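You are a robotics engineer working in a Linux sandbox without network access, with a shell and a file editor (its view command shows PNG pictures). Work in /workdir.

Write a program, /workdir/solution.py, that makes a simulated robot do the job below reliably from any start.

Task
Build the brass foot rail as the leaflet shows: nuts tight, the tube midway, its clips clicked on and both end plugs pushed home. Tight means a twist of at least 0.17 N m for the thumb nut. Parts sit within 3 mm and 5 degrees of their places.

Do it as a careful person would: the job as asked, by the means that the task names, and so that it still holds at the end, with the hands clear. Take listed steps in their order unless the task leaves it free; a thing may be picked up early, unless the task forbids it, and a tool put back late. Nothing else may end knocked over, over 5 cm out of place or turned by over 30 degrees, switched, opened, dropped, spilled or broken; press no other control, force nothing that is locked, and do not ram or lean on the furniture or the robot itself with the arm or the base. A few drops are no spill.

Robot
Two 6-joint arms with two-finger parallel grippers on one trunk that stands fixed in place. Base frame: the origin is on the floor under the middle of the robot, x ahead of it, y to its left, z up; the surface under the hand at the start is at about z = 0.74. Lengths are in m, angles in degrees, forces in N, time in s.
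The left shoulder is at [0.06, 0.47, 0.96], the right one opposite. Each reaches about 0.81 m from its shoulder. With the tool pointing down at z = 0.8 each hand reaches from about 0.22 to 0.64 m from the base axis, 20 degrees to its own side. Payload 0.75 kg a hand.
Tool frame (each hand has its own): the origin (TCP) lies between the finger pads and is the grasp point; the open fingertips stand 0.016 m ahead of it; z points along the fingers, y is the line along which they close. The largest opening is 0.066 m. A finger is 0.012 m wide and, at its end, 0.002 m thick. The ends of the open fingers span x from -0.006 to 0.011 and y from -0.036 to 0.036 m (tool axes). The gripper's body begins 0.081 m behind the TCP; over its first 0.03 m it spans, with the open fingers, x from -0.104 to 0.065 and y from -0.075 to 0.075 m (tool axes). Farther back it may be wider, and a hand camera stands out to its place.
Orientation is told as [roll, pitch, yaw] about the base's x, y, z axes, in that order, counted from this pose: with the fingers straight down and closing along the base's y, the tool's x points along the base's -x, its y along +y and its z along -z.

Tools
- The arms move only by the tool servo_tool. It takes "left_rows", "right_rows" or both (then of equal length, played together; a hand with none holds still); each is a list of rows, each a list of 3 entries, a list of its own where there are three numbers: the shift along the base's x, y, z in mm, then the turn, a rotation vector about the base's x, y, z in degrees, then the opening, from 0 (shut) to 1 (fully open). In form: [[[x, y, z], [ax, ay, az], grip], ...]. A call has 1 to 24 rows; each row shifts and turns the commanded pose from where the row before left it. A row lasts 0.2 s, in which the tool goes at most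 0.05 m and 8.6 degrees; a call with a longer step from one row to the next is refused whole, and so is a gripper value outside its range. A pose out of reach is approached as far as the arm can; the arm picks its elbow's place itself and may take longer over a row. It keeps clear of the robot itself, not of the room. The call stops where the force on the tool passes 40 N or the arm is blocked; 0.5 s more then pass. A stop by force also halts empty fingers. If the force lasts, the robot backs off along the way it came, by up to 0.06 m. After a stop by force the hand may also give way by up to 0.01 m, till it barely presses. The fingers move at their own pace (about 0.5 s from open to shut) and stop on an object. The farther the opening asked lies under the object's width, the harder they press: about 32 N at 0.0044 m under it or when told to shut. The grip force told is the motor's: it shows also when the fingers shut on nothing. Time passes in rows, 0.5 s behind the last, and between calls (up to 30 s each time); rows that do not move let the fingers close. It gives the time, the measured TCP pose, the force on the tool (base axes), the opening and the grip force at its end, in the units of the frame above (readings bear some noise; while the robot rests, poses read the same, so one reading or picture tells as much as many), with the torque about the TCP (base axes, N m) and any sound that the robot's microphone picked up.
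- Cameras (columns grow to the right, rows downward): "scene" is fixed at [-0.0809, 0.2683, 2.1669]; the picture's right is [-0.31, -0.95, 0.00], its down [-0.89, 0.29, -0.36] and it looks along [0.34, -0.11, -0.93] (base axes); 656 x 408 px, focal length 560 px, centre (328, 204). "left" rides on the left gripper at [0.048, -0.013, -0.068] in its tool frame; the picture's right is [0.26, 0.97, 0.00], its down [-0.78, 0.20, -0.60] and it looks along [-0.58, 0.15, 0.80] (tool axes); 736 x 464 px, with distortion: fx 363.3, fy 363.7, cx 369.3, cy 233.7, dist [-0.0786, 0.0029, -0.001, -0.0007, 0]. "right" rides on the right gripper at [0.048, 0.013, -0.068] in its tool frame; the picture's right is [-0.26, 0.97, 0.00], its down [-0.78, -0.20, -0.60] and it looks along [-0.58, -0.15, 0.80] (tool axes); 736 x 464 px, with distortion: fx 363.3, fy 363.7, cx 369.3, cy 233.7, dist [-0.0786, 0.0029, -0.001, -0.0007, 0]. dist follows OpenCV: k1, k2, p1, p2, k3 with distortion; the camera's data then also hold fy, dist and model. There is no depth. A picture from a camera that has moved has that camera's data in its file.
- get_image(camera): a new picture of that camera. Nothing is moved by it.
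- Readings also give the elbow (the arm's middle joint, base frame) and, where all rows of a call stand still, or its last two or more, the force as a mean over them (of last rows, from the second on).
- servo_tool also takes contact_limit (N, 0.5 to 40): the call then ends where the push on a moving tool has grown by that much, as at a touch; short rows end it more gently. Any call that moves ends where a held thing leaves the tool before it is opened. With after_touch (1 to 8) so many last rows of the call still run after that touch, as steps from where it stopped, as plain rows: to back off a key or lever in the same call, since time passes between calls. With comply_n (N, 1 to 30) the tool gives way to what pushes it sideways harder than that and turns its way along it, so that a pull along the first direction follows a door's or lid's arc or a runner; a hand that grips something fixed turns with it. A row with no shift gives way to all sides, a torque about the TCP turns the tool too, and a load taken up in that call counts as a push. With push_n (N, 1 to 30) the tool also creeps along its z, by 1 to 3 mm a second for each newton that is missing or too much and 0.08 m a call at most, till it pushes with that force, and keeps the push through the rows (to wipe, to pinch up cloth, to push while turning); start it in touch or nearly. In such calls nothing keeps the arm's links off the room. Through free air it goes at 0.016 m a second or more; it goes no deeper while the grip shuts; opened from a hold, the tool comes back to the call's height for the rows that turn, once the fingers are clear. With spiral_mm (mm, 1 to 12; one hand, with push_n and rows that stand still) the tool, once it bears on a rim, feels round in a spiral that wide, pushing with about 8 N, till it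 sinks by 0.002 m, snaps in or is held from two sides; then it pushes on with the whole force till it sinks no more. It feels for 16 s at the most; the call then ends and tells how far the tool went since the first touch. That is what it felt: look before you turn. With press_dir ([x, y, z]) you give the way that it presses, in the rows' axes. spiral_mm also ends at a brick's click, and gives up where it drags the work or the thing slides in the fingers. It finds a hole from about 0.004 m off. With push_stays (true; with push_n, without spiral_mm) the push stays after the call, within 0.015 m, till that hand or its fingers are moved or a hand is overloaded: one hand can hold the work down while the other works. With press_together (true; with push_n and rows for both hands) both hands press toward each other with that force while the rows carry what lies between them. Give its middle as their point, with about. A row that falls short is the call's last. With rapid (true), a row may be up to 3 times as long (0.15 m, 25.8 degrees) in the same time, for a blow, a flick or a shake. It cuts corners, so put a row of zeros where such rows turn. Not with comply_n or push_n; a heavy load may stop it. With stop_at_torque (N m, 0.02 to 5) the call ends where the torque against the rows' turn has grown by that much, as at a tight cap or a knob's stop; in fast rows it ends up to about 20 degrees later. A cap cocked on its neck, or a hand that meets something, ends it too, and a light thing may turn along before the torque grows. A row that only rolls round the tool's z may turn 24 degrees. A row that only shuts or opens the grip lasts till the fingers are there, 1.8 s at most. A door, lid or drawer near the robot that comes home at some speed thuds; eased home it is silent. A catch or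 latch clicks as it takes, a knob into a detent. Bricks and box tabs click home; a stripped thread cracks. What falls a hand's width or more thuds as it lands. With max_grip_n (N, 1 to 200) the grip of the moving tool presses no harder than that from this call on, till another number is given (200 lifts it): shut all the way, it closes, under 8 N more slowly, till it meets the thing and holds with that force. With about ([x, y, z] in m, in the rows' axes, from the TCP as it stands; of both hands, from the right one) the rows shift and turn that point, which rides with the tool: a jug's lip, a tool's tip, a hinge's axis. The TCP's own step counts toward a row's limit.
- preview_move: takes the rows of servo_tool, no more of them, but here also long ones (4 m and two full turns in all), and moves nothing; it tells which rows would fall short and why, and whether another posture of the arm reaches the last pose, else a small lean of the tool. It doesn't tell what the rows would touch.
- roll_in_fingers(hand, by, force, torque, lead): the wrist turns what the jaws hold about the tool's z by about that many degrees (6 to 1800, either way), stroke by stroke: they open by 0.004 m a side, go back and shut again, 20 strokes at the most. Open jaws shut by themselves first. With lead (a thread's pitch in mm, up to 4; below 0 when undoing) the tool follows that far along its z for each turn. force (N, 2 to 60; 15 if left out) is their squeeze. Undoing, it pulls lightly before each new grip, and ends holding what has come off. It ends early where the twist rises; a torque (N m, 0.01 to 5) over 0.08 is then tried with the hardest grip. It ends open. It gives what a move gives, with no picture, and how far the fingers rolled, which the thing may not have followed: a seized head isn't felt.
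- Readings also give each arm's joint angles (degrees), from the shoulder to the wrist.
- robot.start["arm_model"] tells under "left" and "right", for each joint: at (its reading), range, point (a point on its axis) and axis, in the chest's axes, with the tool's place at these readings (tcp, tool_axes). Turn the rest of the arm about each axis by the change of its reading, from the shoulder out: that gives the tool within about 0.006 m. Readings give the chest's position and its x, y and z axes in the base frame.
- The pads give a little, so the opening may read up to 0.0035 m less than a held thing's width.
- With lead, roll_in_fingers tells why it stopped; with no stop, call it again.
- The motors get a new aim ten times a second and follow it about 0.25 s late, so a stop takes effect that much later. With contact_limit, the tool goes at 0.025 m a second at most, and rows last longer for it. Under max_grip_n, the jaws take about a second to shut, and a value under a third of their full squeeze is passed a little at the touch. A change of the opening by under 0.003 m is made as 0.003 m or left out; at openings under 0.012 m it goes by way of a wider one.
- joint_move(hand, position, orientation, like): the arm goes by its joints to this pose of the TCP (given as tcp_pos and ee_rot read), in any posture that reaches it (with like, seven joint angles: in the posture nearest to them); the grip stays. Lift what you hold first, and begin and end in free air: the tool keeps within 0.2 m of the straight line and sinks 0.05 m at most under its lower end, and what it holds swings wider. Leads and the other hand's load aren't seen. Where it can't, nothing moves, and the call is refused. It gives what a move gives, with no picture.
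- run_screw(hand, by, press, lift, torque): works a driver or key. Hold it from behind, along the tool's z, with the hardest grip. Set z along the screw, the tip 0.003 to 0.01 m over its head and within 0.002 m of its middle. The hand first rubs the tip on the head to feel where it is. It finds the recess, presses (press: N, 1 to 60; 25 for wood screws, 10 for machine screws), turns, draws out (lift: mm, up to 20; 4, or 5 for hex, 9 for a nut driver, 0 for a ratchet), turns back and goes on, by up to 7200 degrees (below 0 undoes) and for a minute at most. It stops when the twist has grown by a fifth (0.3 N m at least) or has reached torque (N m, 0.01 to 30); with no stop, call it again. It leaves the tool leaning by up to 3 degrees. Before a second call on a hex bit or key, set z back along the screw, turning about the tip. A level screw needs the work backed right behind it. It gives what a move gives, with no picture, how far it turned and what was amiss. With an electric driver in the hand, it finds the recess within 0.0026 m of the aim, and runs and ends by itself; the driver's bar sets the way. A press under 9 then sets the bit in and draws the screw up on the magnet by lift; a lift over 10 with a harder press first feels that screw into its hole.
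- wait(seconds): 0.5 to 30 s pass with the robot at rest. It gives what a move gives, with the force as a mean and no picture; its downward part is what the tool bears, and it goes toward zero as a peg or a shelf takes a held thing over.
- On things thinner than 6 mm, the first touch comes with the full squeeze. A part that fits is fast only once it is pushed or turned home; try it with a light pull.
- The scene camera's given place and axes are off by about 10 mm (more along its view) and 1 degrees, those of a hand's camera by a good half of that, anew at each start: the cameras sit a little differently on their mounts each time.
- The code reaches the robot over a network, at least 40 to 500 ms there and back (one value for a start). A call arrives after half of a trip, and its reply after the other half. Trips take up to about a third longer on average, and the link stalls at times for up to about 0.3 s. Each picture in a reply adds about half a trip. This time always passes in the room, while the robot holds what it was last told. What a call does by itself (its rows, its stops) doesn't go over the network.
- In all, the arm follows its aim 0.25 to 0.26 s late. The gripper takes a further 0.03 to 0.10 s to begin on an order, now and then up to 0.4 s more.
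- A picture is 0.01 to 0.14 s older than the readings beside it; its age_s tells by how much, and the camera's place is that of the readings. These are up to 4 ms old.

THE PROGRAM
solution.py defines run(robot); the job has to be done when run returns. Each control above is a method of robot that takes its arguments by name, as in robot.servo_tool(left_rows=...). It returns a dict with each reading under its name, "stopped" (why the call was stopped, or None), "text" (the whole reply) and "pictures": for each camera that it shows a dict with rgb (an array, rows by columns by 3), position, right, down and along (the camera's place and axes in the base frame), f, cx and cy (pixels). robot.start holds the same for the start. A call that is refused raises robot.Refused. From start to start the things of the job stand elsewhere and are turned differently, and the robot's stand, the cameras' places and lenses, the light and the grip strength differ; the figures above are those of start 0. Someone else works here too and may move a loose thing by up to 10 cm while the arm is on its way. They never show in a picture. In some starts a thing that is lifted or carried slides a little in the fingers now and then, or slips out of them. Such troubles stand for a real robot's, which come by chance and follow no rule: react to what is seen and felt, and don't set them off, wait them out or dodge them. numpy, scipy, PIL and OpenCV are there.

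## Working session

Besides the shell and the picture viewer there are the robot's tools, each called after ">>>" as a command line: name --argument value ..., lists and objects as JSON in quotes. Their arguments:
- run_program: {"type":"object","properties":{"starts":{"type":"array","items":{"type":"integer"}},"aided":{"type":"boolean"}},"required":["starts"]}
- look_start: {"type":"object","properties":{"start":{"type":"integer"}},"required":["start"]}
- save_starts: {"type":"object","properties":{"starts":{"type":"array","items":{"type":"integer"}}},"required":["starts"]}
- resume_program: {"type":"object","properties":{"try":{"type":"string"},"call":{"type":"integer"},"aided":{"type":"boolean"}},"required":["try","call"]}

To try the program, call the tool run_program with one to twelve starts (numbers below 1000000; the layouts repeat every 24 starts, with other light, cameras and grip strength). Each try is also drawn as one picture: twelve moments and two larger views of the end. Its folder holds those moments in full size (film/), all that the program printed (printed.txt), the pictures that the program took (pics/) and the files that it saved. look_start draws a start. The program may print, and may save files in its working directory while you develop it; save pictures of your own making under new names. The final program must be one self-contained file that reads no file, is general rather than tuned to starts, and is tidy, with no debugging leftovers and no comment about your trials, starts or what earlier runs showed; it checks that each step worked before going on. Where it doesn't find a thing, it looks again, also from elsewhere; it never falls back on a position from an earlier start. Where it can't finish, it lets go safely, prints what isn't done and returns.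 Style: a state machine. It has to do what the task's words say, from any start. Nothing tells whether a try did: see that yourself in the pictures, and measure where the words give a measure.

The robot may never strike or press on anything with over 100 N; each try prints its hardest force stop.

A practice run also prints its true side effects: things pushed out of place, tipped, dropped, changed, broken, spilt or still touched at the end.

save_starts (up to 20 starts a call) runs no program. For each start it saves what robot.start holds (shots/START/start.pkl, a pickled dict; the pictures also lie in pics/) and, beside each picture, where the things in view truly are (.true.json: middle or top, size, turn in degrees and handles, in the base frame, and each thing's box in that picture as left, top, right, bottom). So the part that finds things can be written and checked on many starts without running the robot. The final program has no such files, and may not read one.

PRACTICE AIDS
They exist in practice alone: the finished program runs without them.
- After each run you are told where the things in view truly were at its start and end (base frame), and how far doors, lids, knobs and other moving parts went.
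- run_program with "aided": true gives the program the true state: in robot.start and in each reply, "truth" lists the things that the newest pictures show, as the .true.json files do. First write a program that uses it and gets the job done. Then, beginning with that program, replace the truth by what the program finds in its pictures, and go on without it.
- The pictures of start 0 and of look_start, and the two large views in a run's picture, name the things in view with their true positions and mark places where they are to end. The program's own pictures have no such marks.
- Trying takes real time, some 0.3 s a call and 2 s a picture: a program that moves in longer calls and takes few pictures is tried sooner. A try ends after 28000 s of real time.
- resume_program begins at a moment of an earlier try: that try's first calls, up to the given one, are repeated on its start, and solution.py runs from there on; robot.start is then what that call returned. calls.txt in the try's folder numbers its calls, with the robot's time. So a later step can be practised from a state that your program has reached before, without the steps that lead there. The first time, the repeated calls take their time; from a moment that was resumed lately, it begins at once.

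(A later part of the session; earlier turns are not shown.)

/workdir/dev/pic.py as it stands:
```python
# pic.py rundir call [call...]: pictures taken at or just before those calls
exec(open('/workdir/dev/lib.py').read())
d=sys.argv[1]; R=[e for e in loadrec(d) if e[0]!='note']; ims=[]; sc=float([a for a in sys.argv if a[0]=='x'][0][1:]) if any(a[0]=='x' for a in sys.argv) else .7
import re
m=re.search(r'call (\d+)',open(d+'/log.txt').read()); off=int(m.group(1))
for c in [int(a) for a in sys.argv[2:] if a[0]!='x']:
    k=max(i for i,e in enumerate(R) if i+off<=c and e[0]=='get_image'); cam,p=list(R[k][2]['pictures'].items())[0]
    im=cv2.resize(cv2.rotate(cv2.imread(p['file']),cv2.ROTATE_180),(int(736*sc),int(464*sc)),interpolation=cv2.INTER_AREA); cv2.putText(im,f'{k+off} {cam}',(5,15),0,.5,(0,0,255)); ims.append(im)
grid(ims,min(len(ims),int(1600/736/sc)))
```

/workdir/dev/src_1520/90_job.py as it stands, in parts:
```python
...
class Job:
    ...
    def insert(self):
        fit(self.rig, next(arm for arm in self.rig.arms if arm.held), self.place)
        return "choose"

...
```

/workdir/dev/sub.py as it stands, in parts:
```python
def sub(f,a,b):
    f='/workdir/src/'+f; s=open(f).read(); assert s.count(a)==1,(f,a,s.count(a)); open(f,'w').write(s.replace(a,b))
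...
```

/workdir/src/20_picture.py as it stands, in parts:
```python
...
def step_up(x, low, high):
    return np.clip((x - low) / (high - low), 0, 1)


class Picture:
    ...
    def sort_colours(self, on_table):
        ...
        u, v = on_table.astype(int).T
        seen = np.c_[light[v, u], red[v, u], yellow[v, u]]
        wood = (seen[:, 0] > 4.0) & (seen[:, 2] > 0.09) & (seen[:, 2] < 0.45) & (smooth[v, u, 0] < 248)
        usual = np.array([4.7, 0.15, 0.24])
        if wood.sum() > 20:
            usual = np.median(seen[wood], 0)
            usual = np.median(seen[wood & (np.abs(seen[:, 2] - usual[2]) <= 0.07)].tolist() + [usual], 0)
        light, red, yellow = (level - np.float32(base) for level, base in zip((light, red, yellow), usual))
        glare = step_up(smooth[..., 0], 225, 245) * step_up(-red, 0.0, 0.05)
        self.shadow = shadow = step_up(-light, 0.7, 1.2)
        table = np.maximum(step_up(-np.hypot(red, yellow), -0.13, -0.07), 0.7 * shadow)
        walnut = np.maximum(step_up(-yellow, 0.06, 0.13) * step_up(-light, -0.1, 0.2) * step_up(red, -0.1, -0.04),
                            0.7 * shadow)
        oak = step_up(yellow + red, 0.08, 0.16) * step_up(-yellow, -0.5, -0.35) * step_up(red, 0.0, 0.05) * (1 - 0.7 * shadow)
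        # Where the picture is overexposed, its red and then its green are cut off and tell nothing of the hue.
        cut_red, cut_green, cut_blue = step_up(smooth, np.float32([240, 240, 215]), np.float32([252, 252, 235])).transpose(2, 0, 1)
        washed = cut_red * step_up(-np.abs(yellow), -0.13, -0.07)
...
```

View /workdir/v/a.png

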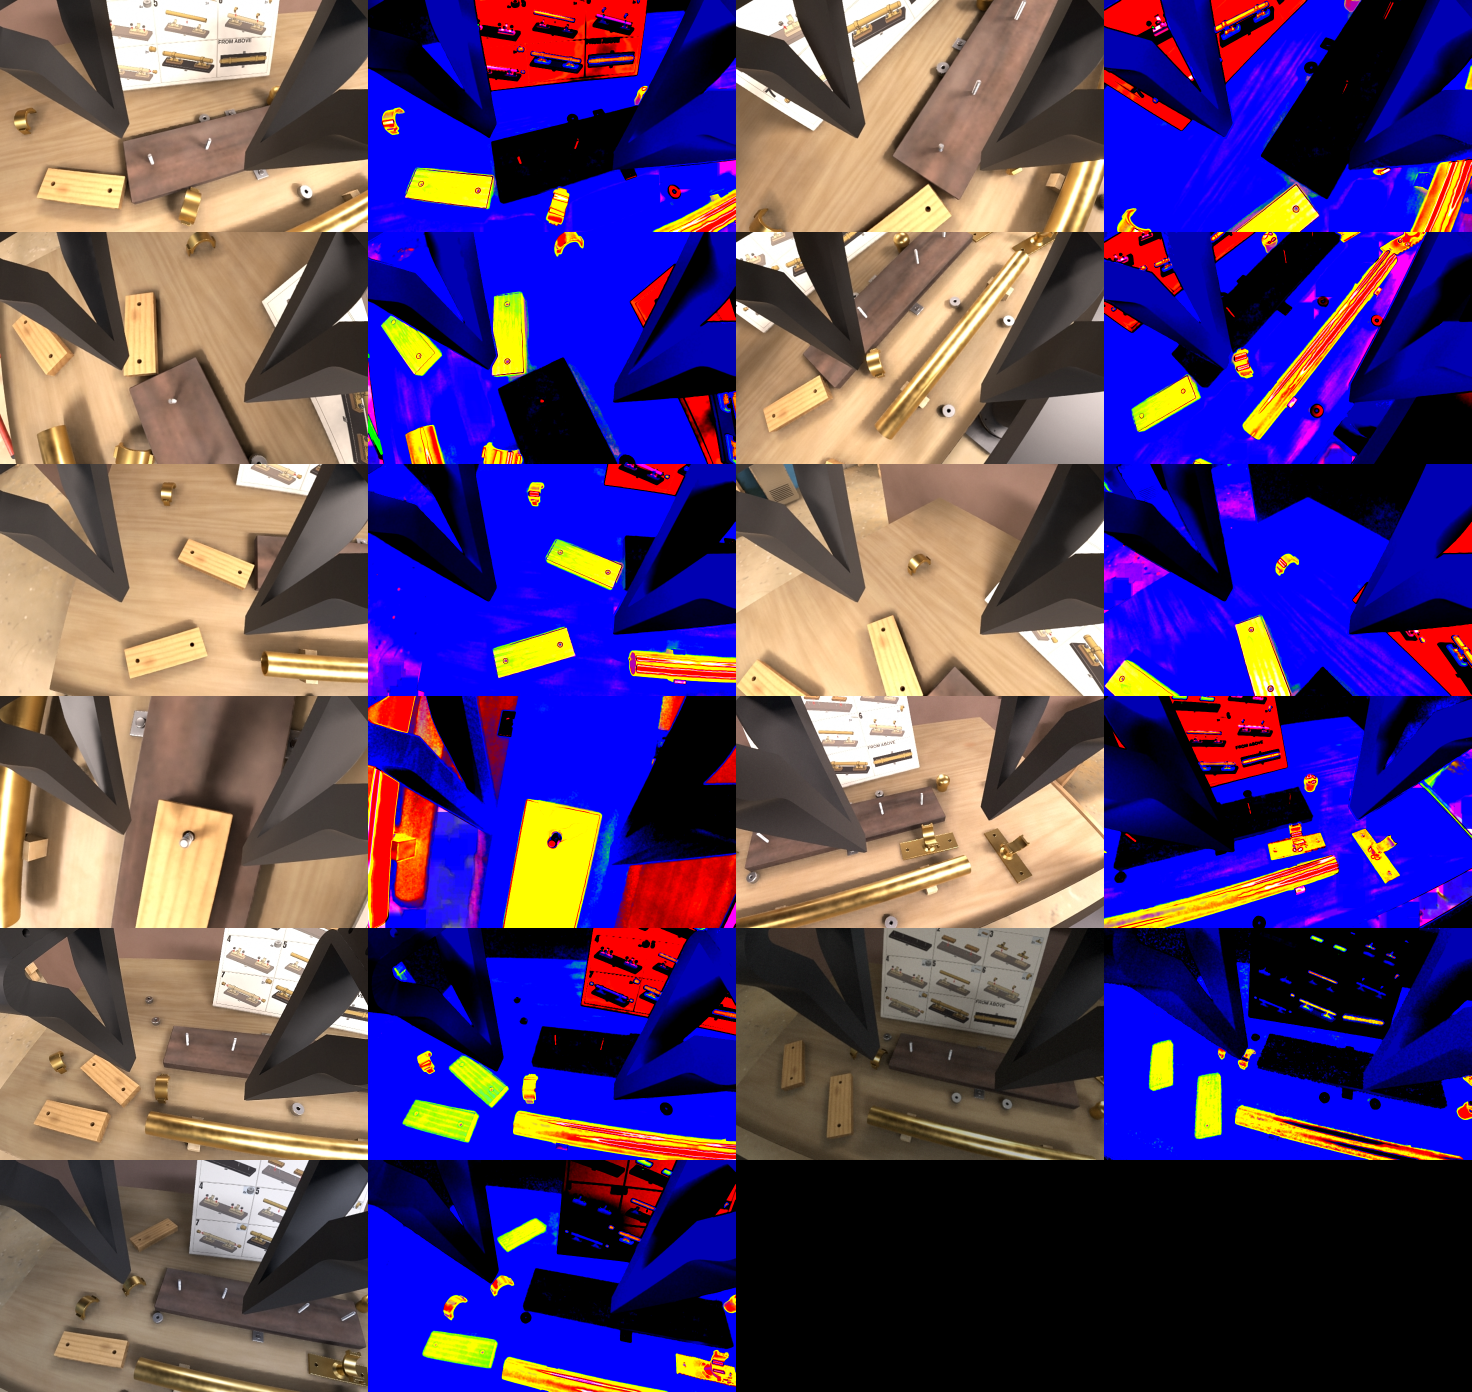

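```bash
cd /workdir && python3 - <<'E'
import sys; sys.path.insert(0,'dev')
from sub import sub
sub('20_picture.py','glare = step_up(smooth[..., 0], 225, 245) * step_up(-red, 0.0, 0.05)','glare = np.maximum(step_up(smooth[..., 0], 225, 245), step_up(light, 0.65, 0.8)) * step_up(-red, 0.0, 0.05)')
E
for a in "217 653" "223 841" "214 718" "214 181"; do set -- $a; echo "=== $1"; awk -v c=$2 '/^==/{on=($5==c); if(on)n=0} on&&!/trial/{print substr($0,1,170)}' runs/044_start$1/log.txt | tail -22; done; grep -A12 'no plug can' runs/044_start217/log.txt | cut -c1-200
```

```text
=== 217
== fetch plug12 call 653 clock 1457 cpu 103 n 164
  check tube [0.5496296124497523, 0.6846089546751013] [ 0.4   0.55 -0.45] 0.11033557632543149 [([0.509, -0.13, 0.832], -16.0, 90, [0.813, 0.851])]
fetch: no plug can be picked up
=== 223
== insert plug11 call 841 clock 1664 cpu 91 n 176
  hold plug 0.38 [ 0.1  -0.02  0.06  0.04 -0.04 -0.02] width 0.0365
  hold plug 0.44 [ 0.06 -0.05 -0.    0.11  0.1  -0.01] width 0.0365
  settled [  5.35 -29.68   3.93   1.19   0.2   -1.36]
  entered [  8.19 -26.68   6.57   1.56  -0.45  -2.14]
  hold plug 0.42 [ 0.   -0.03  0.05  0.03 -0.01 -0.01] width 0.0365
  miss [ 6.53 -9.33 26.25] 2.6093160249628715 want 18.7
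  hold plug 0.39 [ 0.01 -0.02 -0.01  0.04  0.04 -0.02] width 0.0365
insert: the hand does not get to where it is sent
=== 214
== insert plug11 call 718 clock 1476 cpu 85 n 158
  hold plug 0.45 [ 0.26  0.09 -0.22 -0.13  0.04 -0.02] width 0.0365
  hold plug 0.45 [ 0.27  0.07 -0.18 -0.04  0.16 -0.02] width 0.0365
  settled [ -0.32 -29.19   0.17   0.26   0.19  -0.01]
  entered [  3.28 -22.66   2.58   0.47  -0.18  -0.5 ]
  hold plug 0.46 [ 0.07  0.05  0.   -0.06  0.2  -0.02] width 0.0365
  miss [ 2.02 -3.59 24.02] 0.3649452821556494 want 18.7
  hold plug 0.46 [ 0.06  0.02  0.02 -0.02  0.08 -0.02] width 0.0365
  settled [ -1.11 -30.31  -0.8    0.14   0.08  -0.06]
  entered [  0.4  -22.1   -0.47   0.56   0.08  -0.22]
  hold plug 0.49 [-0.01  0.08 -0.08 -0.08 -0.06 -0.03] width 0.0365
  miss [-0.81 -0.42 22.38] 0.5701312678233967 want 18.7
  home [-0.31 -5.97  1.17  0.09 -0.5   0.35]
  check plug [('board', 0.53), ('tube', 0.22), ('plug', 0.22), ('clip', 0.61), ('nut', 0.36), ('nut', 0.0), ('bracket', 0.48), ('block', 0.56)] [ 0. -0.  7.] 0.0
  check plug [('board', 0.78), ('tube', 0.42), ('plug', 0.06), ('clip', 0.56), ('nut', 0.85), ('nut', 0.83), ('bracket', 0.64), ('block', 0.58)] [0. 0. 7.] 0.0
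  check plug [('board', 0.68), ('tube', 0.46), ('plug', 0.01), ('clip', 0.71), ('nut', 0.66), ('nut', 0.57), ('bracket', 0.72), ('block', 0.58)] [0. 0. 7.] 0.0
insert: the plug is not in its place
=== 214
    stroke 135 of 135 0.2 from [-0.19  0.61  0.9 ] w 0.0209 M [ 0.14 -0.05  0.12] end [-0.41 -0.37  0.43]
    stroke 135 of 135 0.2 from [ 0.73 -0.18  0.64] w 0.0206 M [ 0.11 -0.02  0.14] end [-1.49 -0.44  0.15]
    stroke 135 of 135 0.2 from [-1.16 -0.57  0.45] w 0.0202 M [0.15 0.07 0.11] end [-0.49 -0.33 -0.32]
    stroke 135 of 135 0.2 from [ 0.11  0.1  -0.13] w 0.0206 M [ 0.15 -0.07  0.11] end [-0.61 -0.47 -0.4 ]
    stroke 135 of 135 0.2 from [-0.4   1.21 -0.  ] w 0.021 M [0.03 0.14 0.1 ] end [ 0.27 -0.28 -0.58]
  check nut [('board', 0.64), ('nut', 0.75), ('bracket', 0.67), ('block', 0.62)] [0.07 0.34 1.51] 0.3894350996042751
  height 1.5 turns 3.75 [([0.51, -0.115, 0.794], 20.0, 0, [0.788, 0.8])]
  straddle [-2.2  -3.16 -1.96 -0.41  0.57 -0.14]
    stroke 135 of 135 0.2 from [ 0.   -0.93 -2.22] w 0.0202 M [ 0.19 -0.09  0.11] end [-0.5  -0.61 -1.95]
    stroke 135 of 135 0.2 from [-0.24  0.36 -1.67] w 0.0202 M [ 0.25 -0.1   0.09] end [-0.47 -0.48 -1.82]
    stroke 135 of 135 0.2 from [-0.3   0.19 -1.33] w 0.0206 M [ 0.1  -0.01  0.14] end [ 0.08 -0.56 -1.89]
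    stroke 135 of 135 0.2 from [-0.49  0.3  -1.5 ] w 0.0209 M [ 0.14 -0.02  0.09] end [ 0.21 -0.51 -1.57]
    stroke 135 of 135 0.2 from [-0.52  0.88 -0.89] w 0.0202 M [-0.07 -0.02  0.1 ] end [-0.27 -0.48 -1.24]
    stroke 135 of 135 0.2 from [-0.11  0.29 -1.36] w 0.0202 M [ 0.17 -0.14  0.15] end [-0.39 -0.42 -1.52]
  STOP stopped in row 11 (right hand): the torque grew by the amount asked; the commanded pose is now the measured one
    stroke 133 of 135 0.2 from [-0.49  0.4  -0.62] w 0.0203 M [-0.12  0.12 -0.21] end [-0.2  -0.41 -1.19]
  check nut [('board', 0.62), ('nut', 0.71), ('bracket', 0.65), ('block', 0.61)] [-0.14  0.09 -0.1 ] 0.39132341025459455
  height -0.1 turns 6.37 [([0.51, -0.115, 0.792], -100.0, 0, [0.786, 0.798])]
  straddle [-0.23 -1.01 -0.34  0.15 -0.24 -0.23]
    stroke 59 of 60 0.3 from [-0.23 -1.01 -0.34] w 0.0202 M [0.   0.11 0.29] end [-0.63 -1.51 -0.9 ]
    stroke 60 of 60 0.28 from [1.78 1.3  1.77] w 0.012 M [-0.19  0.35  0.19] end [ -3.29 -15.26  -1.77]
tighten: the fingers lost the nut
fetch: no plug can be picked up
== recover plug12 call 657 clock 1465 cpu 105 n 164
== find_parts plug12 call 657 clock 1465 cpu 105 n 164
search ['plug']
  new plug 1 0.75 [ 591.81 -461.13  762.5 ] [-0.  0.  1.] [([0.589, -0.46, 0.762], 131.0, 0, [0.74, 0.785])]
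== clear plug12 call 661 clock 1473 cpu 105 n 164
== fetch plug12 call 661 clock 1473 cpu 106 n 164
  check tube [0.5494363388146112, 0.6806067428978627] [ 0.45  0.6  -0.46] 0.09941150807886372 [([0.509, -0.13, 0.832], -16.0, 90, [0.813, 0.851])]
leg plug [ 0.59 -0.46  0.74] right 0 38 3.4 [0.25 0.03 0.74]
  approach plug right 0.81 [ 0.58 -0.06 -0.04 -0.    0.   -0.  ]
  at [-0.53  0.53 -0.41  0.13  0.37  0.03]
  width 0.0365 [-0.32  0.62 -0.93  0.23  0.26  0.13]
    trial 0.15 0.51 [ 0.26 -0.17 -0.17  0.04 -0.3   0.01]
```

```bash
cd /workdir && cat src/70_nuts.py; cat dev/why.py
```

```text
# ---------------------------------------------------------------- turning the nuts

STROKE_OPENING, PITCH = 27.5 * MM, 1 * MM


class Stroke:
    """A clockwise turn of the hand about a stud, from one bearing to another."""

    def __init__(self, cost, arm, hold, first, last):
        self.cost, self.arm, self.hold, self.first, self.last = cost, arm, hold, first, last

    def poses(self, seat):
        count = 2 + int((self.last - self.first) / (16 * DEG))
        return [seat @ pose(R=turn(-EZ * a)) @ self.hold.tool for a in np.linspace(self.first, self.last, count)]


def plan_stroke(rig, nut, seat):
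    """The longest stroke, with room to spare, that an arm can make round a nut on its seat."""
    room, step = rig.room(nut), 3 * DEG
    best = Stroke(np.inf, None, None, 0, 0)
    for lean in sorted(range(-60, 61, 6), key=abs):
        if best.cost < 1 + (lean / 40) ** 2:
            break
        hold = Hold((0, 0, 9.2 + min(abs(lean), 30) / 15), EY, 21.6, lean)
        poses = [seat @ pose(R=turn(-EZ * i * step)) @ hold.tool for i in range(120)]
        for arm in rig.arms:
            costs, rolls = np.array([strain(arm, T) for T in poses]) / 2, np.zeros(120)
            for i in np.flatnonzero(costs < np.inf):
                upper = carry(poses[i], (FINGER_SKIN + FINGER_SIDE * STROKE_OPENING / 2)[FINGER_SKIN[:, 2] < 0])
                spare = min(room.gap_to(upper), room.body_gap(poses[i]) + 0.004)
                costs[i] += max(1 - spare / 0.004, 0) ** 2 * 4 if spare > -0.003 else np.inf
                rolls[i] = arm.joints_for(poses[i])[5]
            costs[np.abs(rolls - np.roll(rolls, 1)) > 4] = np.inf
            for count in range(4, 56):
                spans = costs[(np.arange(120)[:, None] + np.arange(count + 1)) % 120]
                total = 50 / count + 0.5 * (spans.mean(1) + spans.max(1)) + (lean / 40) ** 2
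                if total.min() < best.cost:
                    best = Stroke(total.min(), arm, hold, total.argmin() * step, (total.argmin() + count) * step)
    if best.arm is None:
        raise Trouble("no hand has room to turn the nut")
    return best


def straddle(rig, arm, T):
    """Sets the slightly open fingers down on both sides of a nut, or corrects them where they stand there."""
    for _ in range(5):
        if not arm.adrift and norm(arm.p - T[:3, 3]) < 8 * MM and rig.settle({arm: T}, (1.6, 1.6, 2), tries=2, most=np.inf) < 3.5 * MM:
            return
        if arm.adrift:
            rig.glide(arm, backed(T, 0.03), push=0 * EZ)
            rig.anchor(arm)
        rig.glide(arm, backed(T, 0.014))
        if rig.settle({arm: backed(T, 0.014)}, (1, 1, 2), tries=4, most=np.inf) < 5 * MM:
            rig.glide(arm, T, push=0 * EZ, speed=0.2, rest=2)
        log('  straddle', gap(T, arm.T) / U)
    raise Trouble("the fingers don't go down round the nut")


def turn_nut(rig, arm, poses, limit, fast):
    """Grips the nut and turns it through the poses; gives the angle, and whether the twist reached its limit."""
    straddle(rig, arm, poses[0])
    start = arm.T
    course = [(arm.command, 0)] + rig.lines({arm: poses[1:]}, 0, {arm: -EZ}, rest=1, pace=17 * DEG)[arm][1:]
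    stopped = rig.play({arm: course}, 1.0 if fast else 0.25, True, rapid=fast, stop_at_torque=limit)
    angle, width = norm(gap(start, arm.T)[3:]), arm.width
    log('    stroke', round(angle / DEG), 'of', round(norm(gap(poses[0], poses[-1])[3:]) / DEG), limit, 'from', gap(poses[0], start)[:3] / MM, 'w', width,
        'M', arm.torque, 'end', (carry(arm.T, PAD) - carry(poses[0], PAD)) / MM)
    if not 0.016 < width < 0.026 or stopped and "torque" not in stopped:
        rig.set_grip(STROKE_OPENING, arm)
        raise Trouble("the fingers lost the nut")
    return angle, bool(stopped)


def turn_back(rig, arm, poses):
    """Opens the fingers a little and goes back to the first of the poses."""
    opening = [(arm.command_for(arm.joints_for(poses[-1])), STROKE_OPENING)] * 2
    back = rig.lines({arm: poses[-2::-1]}, STROKE_OPENING, rest=1, pace=17 * DEG)[arm]
    rig.play({arm: opening + back}, rapid=True)


def work_nut(rig, stroke, place, limits, fast):
    """Looks at a nut, then makes a stroke for each limit of the twist; gives its height and whether a limit was reached."""
    arm = stroke.arm

    def left():
        return max(THREAD_Z - PLATE_Z - place.turns * PITCH, 0)

    rig.travel({arm: backed(stroke.poses(place.at())[0], 0.045)}, STROKE_OPENING)
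    place.part.put(shifted(place.home, EZ * left()), [0.5, 0.5, 0, 0.2, 0.2, 0], rig.board)
    height = check_place(rig, arm, place)
    if not place.turns:
        place.sank = height < 4.4 * MM
    log('  height', round(height / MM, 1), 'turns', round(place.turns, 2), truth_near(rig, 'nut', place.part.p))
    for limit in limits:
        poses = stroke.poses(place.at(left() / 3))[:None if fast else 5]
        angle, firm = turn_nut(rig, arm, poses, limit, fast)
        place.turns += angle / (2 * np.pi)
        if firm:
            rig.set_grip(STROKE_OPENING, arm)
            break
        turn_back(rig, arm, poses)
    rig.glide(arm, backed(arm.T, 0.03), push=0 * EZ, rest=0)
    return height, firm


def tighten_nut(rig, place):
    """Runs a nut down its stud, then pulls it on till it stands well over the twist that is asked for.

    One that has sunk to the plate unturned, and spins there, is upside down: it counts as loose again.
    """
    stroke = plan_stroke(rig, place.part, place.at())
    log('stroke', stroke.arm.name, stroke.hold.lean, round(stroke.first / DEG), round(stroke.last / DEG), round(stroke.cost, 1))
    park(rig, rig.other(stroke.arm))
    strokes = 1 + int(3.6 * 2 * np.pi / (stroke.last - stroke.first))
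    for _ in range(5):
        if work_nut(rig, stroke, place, [0.2] * strokes, True)[1] or place.turns > 7:
            height, firm = work_nut(rig, stroke, place, (0.3, 0.28, 0.24, 0.2, 0.18), False)
            if firm and (height < 3.5 * MM or place.turns > 8):
                return
            if place.sank and not firm and place.turns > 7.5:
                place.part.put(place.at() @ turned_over("nut"), [0.5, 0.5, 0.5, 0.3, 0.3, 0])
                place.part = None
                rig.dropped.add("nut")
                raise Trouble("the nut is upside down")
    raise Trouble("the nut does not come tight")
# why.py start: last 'fetch' state of run -> loose parts of the kind, grasps
exec(open('/workdir/dev/st.py').read())
import re
def laststate(d,what='fetch'):
    n=[int(re.search(r'call (\d+)',l).group(1)) for l in open(d+'/log.txt').read().split('SKIP')[0].splitlines() if l.startswith('== '+what)]
    n=n[-2]
    return state(f'{d}/state_{n}.pkl')
if __name__=='__main__':
  for s in sys.argv[2:]:
    job,st=laststate(f'runs/{sys.argv[1]}_start{s}'); rig=job.rig; kind=job.place.kind if job.place.kind!='tube' else 'nut'
    for q in [q for q in rig.obstacles if q.kind==kind]: rig.obstacles.remove(q); rig.parts.append(q)
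    print('---',s,kind,'board',rig.board.p.round(3))
    for p in rig.loose(kind):
        g=grasps_of(rig,p,rig.room(p))
        print('  ',(p.p*1e3).round(),p.T[:3,2],'merit %.2f'%p.merit,sorted((round(Room([b]).gap_to(carry(p.T,p.shape.hull),False)*1e3),b.kind) for b in rig.parts+rig.obstacles if b is not p)[:2],len(g),[(l.arm.name[0],l.hold.lean,round(l.hold.width*1e3),round(l.cost,1)) for l in g[:4]])
    if kind==job.place.kind: print('   takers',[(a.name[0],sum(job.place.reach(a,rig.room(),h)[0]<np.inf for h in holds_for(kind))) for a in rig.arms], 'loose',[(p.kind,*(p.p[:2]*1e3).round()) for p in rig.loose() if norm(p.p-job.place.at()[:3,3])<.1])
```

```bash
cd /workdir && awk '/^== fetch plug11/{on=1} on&&!/trial/{print substr($0,1,190)}' runs/044_start214/log.txt | sed -n 1,60p; echo; awk '/^== fetch plug11/{on=1} on&&!/trial/{print substr($0,1,170)}' runs/044_start223/log.txt | sed -n 1,75p; python3 dev/pic.py runs/044_start214 722 731 735 738 741 744 x.65
```

```text
== fetch plug11 call 705 clock 1456 cpu 83 n 158
  check tube [0.6735980380473705, 0.6226671342750152] [-0.21  0.7  -0.42] 0.07622532442598938 [([0.509, 0.07, 0.832], 177.0, 90, [0.813, 0.851])]
leg plug [ 0.48 -0.33  0.74] right 12 38 0.7 None
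  approach plug right 0.84 [-0.21  0.55 -0.04 -0.   -0.    0.  ]
  at [-0.68 -0.49  1.09 -0.13  0.29 -0.03]
  width 0.0365 [ 0.23  0.63  1.99 -0.02 -0.2   0.17]
  hold plug 0.68 [-0.98 -0.11 -0.16  0.04 -0.38  0.03] width 0.0365
== insert plug11 call 718 clock 1476 cpu 85 n 158
  hold plug 0.45 [ 0.26  0.09 -0.22 -0.13  0.04 -0.02] width 0.0365
  hold plug 0.45 [ 0.27  0.07 -0.18 -0.04  0.16 -0.02] width 0.0365
  settled [ -0.32 -29.19   0.17   0.26   0.19  -0.01]
  entered [  3.28 -22.66   2.58   0.47  -0.18  -0.5 ]
  hold plug 0.46 [ 0.07  0.05  0.   -0.06  0.2  -0.02] width 0.0365
  miss [ 2.02 -3.59 24.02] 0.3649452821556494 want 18.7
  hold plug 0.46 [ 0.06  0.02  0.02 -0.02  0.08 -0.02] width 0.0365
  settled [ -1.11 -30.31  -0.8    0.14   0.08  -0.06]
  entered [  0.4  -22.1   -0.47   0.56   0.08  -0.22]
  hold plug 0.49 [-0.01  0.08 -0.08 -0.08 -0.06 -0.03] width 0.0365
  miss [-0.81 -0.42 22.38] 0.5701312678233967 want 18.7
  home [-0.31 -5.97  1.17  0.09 -0.5   0.35]
  check plug [('board', 0.53), ('tube', 0.22), ('plug', 0.22), ('clip', 0.61), ('nut', 0.36), ('nut', 0.0), ('bracket', 0.48), ('block', 0.56)] [ 0. -0.  7.] 0.0
  check plug [('board', 0.78), ('tube', 0.42), ('plug', 0.06), ('clip', 0.56), ('nut', 0.85), ('nut', 0.83), ('bracket', 0.64), ('block', 0.58)] [0. 0. 7.] 0.0
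  check plug [('board', 0.68), ('tube', 0.46), ('plug', 0.01), ('clip', 0.71), ('nut', 0.66), ('nut', 0.57), ('bracket', 0.72), ('block', 0.58)] [0. 0. 7.] 0.0
insert: the plug is not in its place
== recover plug11 call 743 clock 1516 cpu 91 n 158
== find_parts plug11 call 743 clock 1516 cpu 91 n 158
  examine plug [ 512.95 -151.85  832.6 ] 3 pictures 1 options [([0.516, -0.221, 0.758], 1.0, 82, [0.73, 0.786])]
search ['plug']
  new plug 1 0.78 [ 520.06 -224.39  756.24] [-0.09  0.98  0.15] [([0.516, -0.221, 0.758], 1.0, 82, [0.73, 0.786])]
  examine plug [ 520.06 -224.39  756.24] 3 pictures 4 options [([0.516, -0.221, 0.758], 1.0, 82, [0.73, 0.786])]
    option plug [ 522.11 -246.55  752.93] [-0.09  0.98  0.15] [0.77 0.77 0.77] [101 110 123] -> [ 520.93 -246.02  753.58] [-0.08  0.98  0.16]
    option plug [ 516.14 -221.23  740.  ] [0. 0. 1.] [0.19 0.22 0.22] [76 81 73] -> [ 517.61 -220.52  739.98] [0. 0. 1.]
    option plug [ 516.85 -220.76  785.  ] [ 0. -0. -1.] [0.24 0.21 0.22] [167 173 186] -> [ 514.86 -221.98  789.28] [ 0.14  0.01 -0.99]
    option plug [ 518.91 -245.15  755.6 ] [0.   0.99 0.12] [0.77 0.77 0.77] [101 105 122] -> [ 520.92 -246.02  753.65] [-0.08  0.98  0.16]
    option plug [ 522.11 -246.55  752.93] [-0.09  0.98  0.15] [0.77 0.77 0.77] [101 110 123] -> [ 520.93 -246.02  753.58] [-0.08  0.98  0.16]
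  new plug 3 0.68 [ 519.02 -223.89  757.17] [-0.08  0.98  0.16] [([0.516, -0.221, 0.758], 1.0, 82, [0.73, 0.786])]
== clear plug11 call 759 clock 1547 cpu 96 n 176
== fetch plug11 call 759 clock 1547 cpu 97 n 176
  check tube [0.6968325124736604, 0.6669576051005596] [18.69  0.58 -0.54] 0.05819249609881092 [([0.509, 0.088, 0.832], -7.0, 90, [0.813, 0.851])]
leg plug [ 0.58 -0.33  0.74] right 24 38 1.1 None
  approach plug right 0.81 [ 0.27 -0.8  -0.03  0.    0.    0.  ]
  at [ 0.32 -0.28  1.27 -0.04 -0.07  0.06]
  width 0.0366 [ 0.62 -0.16  1.27 -0.01 -0.16  0.1 ]
  hold plug 0.68 [-0.28 -0.07 -0.17 -0.15  0.19 -0.05] width 0.0366
== insert plug11 call 772 clock 1571 cpu 99 n 176
  hold plug 0.44 [ 0.13  0.02  0.03 -0.02 -0.03  0.01] width 0.0366
  hold plug 0.42 [ 0.08  0.04 -0.01 -0.03  0.1  -0.03] width 0.0366
  settled [  0.73 -29.9    0.89   0.03  -0.19  -0.03]
  entered [ -0.73 -18.62   0.61   0.38   0.     0.07]
  hold plug 0.39 [-0.01  0.02 -0.13 -0.02 -0.01  0.  ] width 0.0366
  miss [ 0.13  0.37 18.6 ] 0.4671887505378337 want 18.7
  home [-0.13 -8.06  0.52  0.55 -0.16  0.13]
  check plug [('board', 0.57), ('tube', 0.56), ('clip', 0.56), ('nut', 0.42), ('plug', 0.58), ('nut', 0.0), ('bracket', 0.51), ('block', 0.57)] [-1.25  0.34  7.4 ] 0.24606662485042755
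== fetch plug12 call 788 clock 1596 cpu 102 n 176
  check tube [0.7207436747208514, 0.7050313573205005] [18.71  0.56 -0.63] 0.030876788850479654 [([0.509, 0.088, 0.832], 2.0, 90, [0.813, 0.851])]
leg plug [ 0.52 -0.25  0.75] right -90 38 6.0 [ 0.48 -0.3   0.76]
  approach plug right 0.7 [ 0.53 -0.35  0.21 -0.1  -1.42 -0.17]
  at [ 2.14  0.44  2.24 -0.12 -0.25 -0.09]
  width 0.0365 [ 2.45  0.65  2.76  0.27 -0.13 -0.58]
  hold plug 0.5 [ 0.03  0.56 -0.43  0.08  0.44  0.91] width 0.0365

== fetch plug11 call 830 clock 1645 cpu 89 n 176
  check tube [0.5680312553977401, 0.7319540877112427] [ 0.78  0.27 -0.79] 0.11416931556407194 [([0.56, -0.08, 0.832], -7.0, 90, [0.813, 0.851])]
leg plug [ 0.57 -0.55  0.74] right -12 38 0.6 None
  approach plug right 0.7 [-1.74 -0.09 -0.02 -0.   -0.    0.  ]
  at [ 0.84 -0.64  1.22  0.02 -0.11  0.05]
  width 0.0365 [ 2.4  -1.25  1.39 -0.08 -0.18 -0.06]
  hold plug 0.54 [-1.28 -0.19 -0.19  0.17  0.17 -0.  ] width 0.0365
== insert plug11 call 841 clock 1664 cpu 91 n 176
  hold plug 0.38 [ 0.1  -0.02  0.06  0.04 -0.04 -0.02] width 0.0365
  hold plug 0.44 [ 0.06 -0.05 -0.    0.11  0.1  -0.01] width 0.0365
  settled [  5.35 -29.68   3.93   1.19   0.2   -1.36]
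  entered [  8.19 -26.68   6.57   1.56  -0.45  -2.14]
  hold plug 0.42 [ 0.   -0.03  0.05  0.03 -0.01 -0.01] width 0.0365
  miss [ 6.53 -9.33 26.25] 2.6093160249628715 want 18.7
  hold plug 0.39 [ 0.01 -0.02 -0.01  0.04  0.04 -0.02] width 0.0365
insert: the hand does not get to where it is sent
== recover plug11 call 869 clock 1706 cpu 94 n 176
  hold plug 0.6 [-0.08  0.01 -0.02  0.02 -0.15 -0.03] width 0.0365
  put down [-3.75 -1.67 -0.52 -0.1   0.83 -0.2 ]
== find_parts plug11 call 877 clock 1722 cpu 96 n 176
search ['plug']
  new plug 1 0.76 [ 647.03 -438.23  762.49] [-0.  0.  1.] [([0.639, -0.433, 0.762], -84.0, 0, [0.74, 0.785])]
== clear plug11 call 880 clock 1725 cpu 96 n 176
== fetch plug11 call 880 clock 1725 cpu 97 n 176
  check tube [0.5500016678537101, 0.7428121398284036] [ 1.3   0.33 -0.55] 0.11281232692675983 [([0.56, -0.079, 0.832], -169.0, 90, [0.813, 0.851])]
leg plug [ 0.47 -0.36  0.74] right 12 38 0.6 None
  approach plug right 0.82 [-0.36 -0.42 -0.08  0.    0.   -0.  ]
  at [ 0.06  0.35  0.16  0.08 -0.14 -0.1 ]
  width 0.0365 [-0.93  0.88  0.73  0.26 -0.05  0.05]
  hold plug 0.7 [ 0.89 -0.04  0.03 -0.05 -0.16 -0.  ] width 0.0365
== insert plug11 call 892 clock 1745 cpu 98 n 176
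  hold plug 0.57 [ 0.1   0.01  0.04  0.08 -0.12  0.03] width 0.0365
  hold plug 0.54 [-0.   -0.01 -0.    0.03 -0.02  0.06] width 0.0365
  settled [  3.14 -28.14   3.75   1.62   0.14  -1.1 ]
  entered [  7.67 -23.05   5.01   1.77  -0.11  -1.89]
  hold plug 0.54 [ 0.   -0.02  0.02  0.03  0.04  0.03] width 0.0365
  miss [ 4.34 -8.16 24.05] 2.5970326853597374 want 18.7
  hold plug 0.55 [ 0.02 -0.01  0.01  0.05  0.03  0.03] width 0.0365
  settled [  2.49 -27.55   3.11   1.5    0.07  -1.06]
  entered [  5.94 -23.72   4.95   1.87  -0.24  -1.78]
  hold plug 0.52 [ 0.05 -0.03 -0.02  0.03  0.07  0.03] width 0.0365
  miss [ 4.36 -6.61 24.62] 2.5655313679666243 want 18.7
  hold plug 0.55 [ 0.03 -0.02  0.03  0.04  0.07  0.02] width 0.0365
insert: the hand does not get to where it is sent
== recover plug11 call 935 clock 1810 cpu 105 n 176
  hold plug 0.67 [-0.15  0.04  0.94  0.19  0.19  0.03] width 0.0365
  put down [-0.5   0.65  2.28  0.13  0.43 -0.12]
== find_parts plug11 call 944 clock 1828 cpu 107 n 176
== clear plug11 call 944 clock 1828 cpu 107 n 176
== fetch plug11 call 944 clock 1828 cpu 107 n 176
  check tube [0.5922720194200648, 0.5879934943789185] [ 6.48  0.31 -0.63] 0.0764090476903405 [([0.56, -0.074, 0.832], -1.0, 90, [0.813, 0.851])]
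leg plug [ 0.65 -0.44  0.74] right -24 38 1.0 None
  approach plug right 0.71 [-1.26  0.28 -0.    0.   -0.    0.  ]
  at [ 0.69 -0.08  1.28 -0.13 -0.47  0.18]
  width 0.0365 [-0.19 -0.74  0.19 -0.06 -0.06  0.03]
  hold plug 0.45 [-0.05 -0.11 -0.35  0.03 -0.36 -0.03] width 0.0365
== insert plug11 call 957 clock 1849 cpu 109 n 176
  hold plug 0.4 [-0.08  0.   -0.22  0.06  0.   -0.04] width 0.0365
  hold plug 0.43 [ 0.04 -0.04 -0.03  0.07  0.04 -0.03] width 0.0365
  settled [  1.71 -29.64   2.48   0.18  -0.52  -0.2 ]
  entered [  0.26 -23.89  -0.34   0.16   0.13  -0.44]
  hold plug 0.5 [ 0.09 -0.03 -0.05  0.07  0.14  0.02] width 0.0365
  miss [-0.3  -0.8  24.59] 0.6121851210860044 want 18.7
  hold plug 0.41 [-0.01 -0.01 -0.04  0.03  0.01  0.  ] width 0.0365
  settled [ -0.17 -30.33   0.36  -0.05  -0.16  -0.06]
  entered [ -0.77 -16.8    0.05   0.17   0.07   0.1 ]
  hold plug 0.49 [ 0.03 -0.01  0.04  0.01  0.02  0.01] width 0.0365
  miss [ 0.39 -0.15 16.93] 0.2123539516523932 want 18.7
  home [-0.11 -5.54 -0.04  0.04  0.01  0.09]
  check plug [('board', 0.67), ('tube', 0.42), ('clip', 0.0), ('nut', 0.0), ('bracket', 0.65), ('nut', 0.0), ('block', 0.68), ('plug', 0.65)] [-0.61 -0.31  6.49] 0.354185
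== fetch plug12 call 980 clock 1884 cpu 113 n 176
  check tube [0.5375118351596302, 0.6809350505550071] [ 7.77  0.37 -0.62] 0.08712822093926492 [([0.56, -0.073, 0.832], 0.0, 90, [0.813, 0.851])]
leg plug [ 0.48 -0.45  0.74] right 0 38 3.5 [0.32 0.   0.74]
  approach plug right 0.8 [ 0.02 -2.13 -0.05 -0.   -0.    0.  ]
  at [ 0.06  0.45  0.99 -0.18 -0.07  0.15]
```

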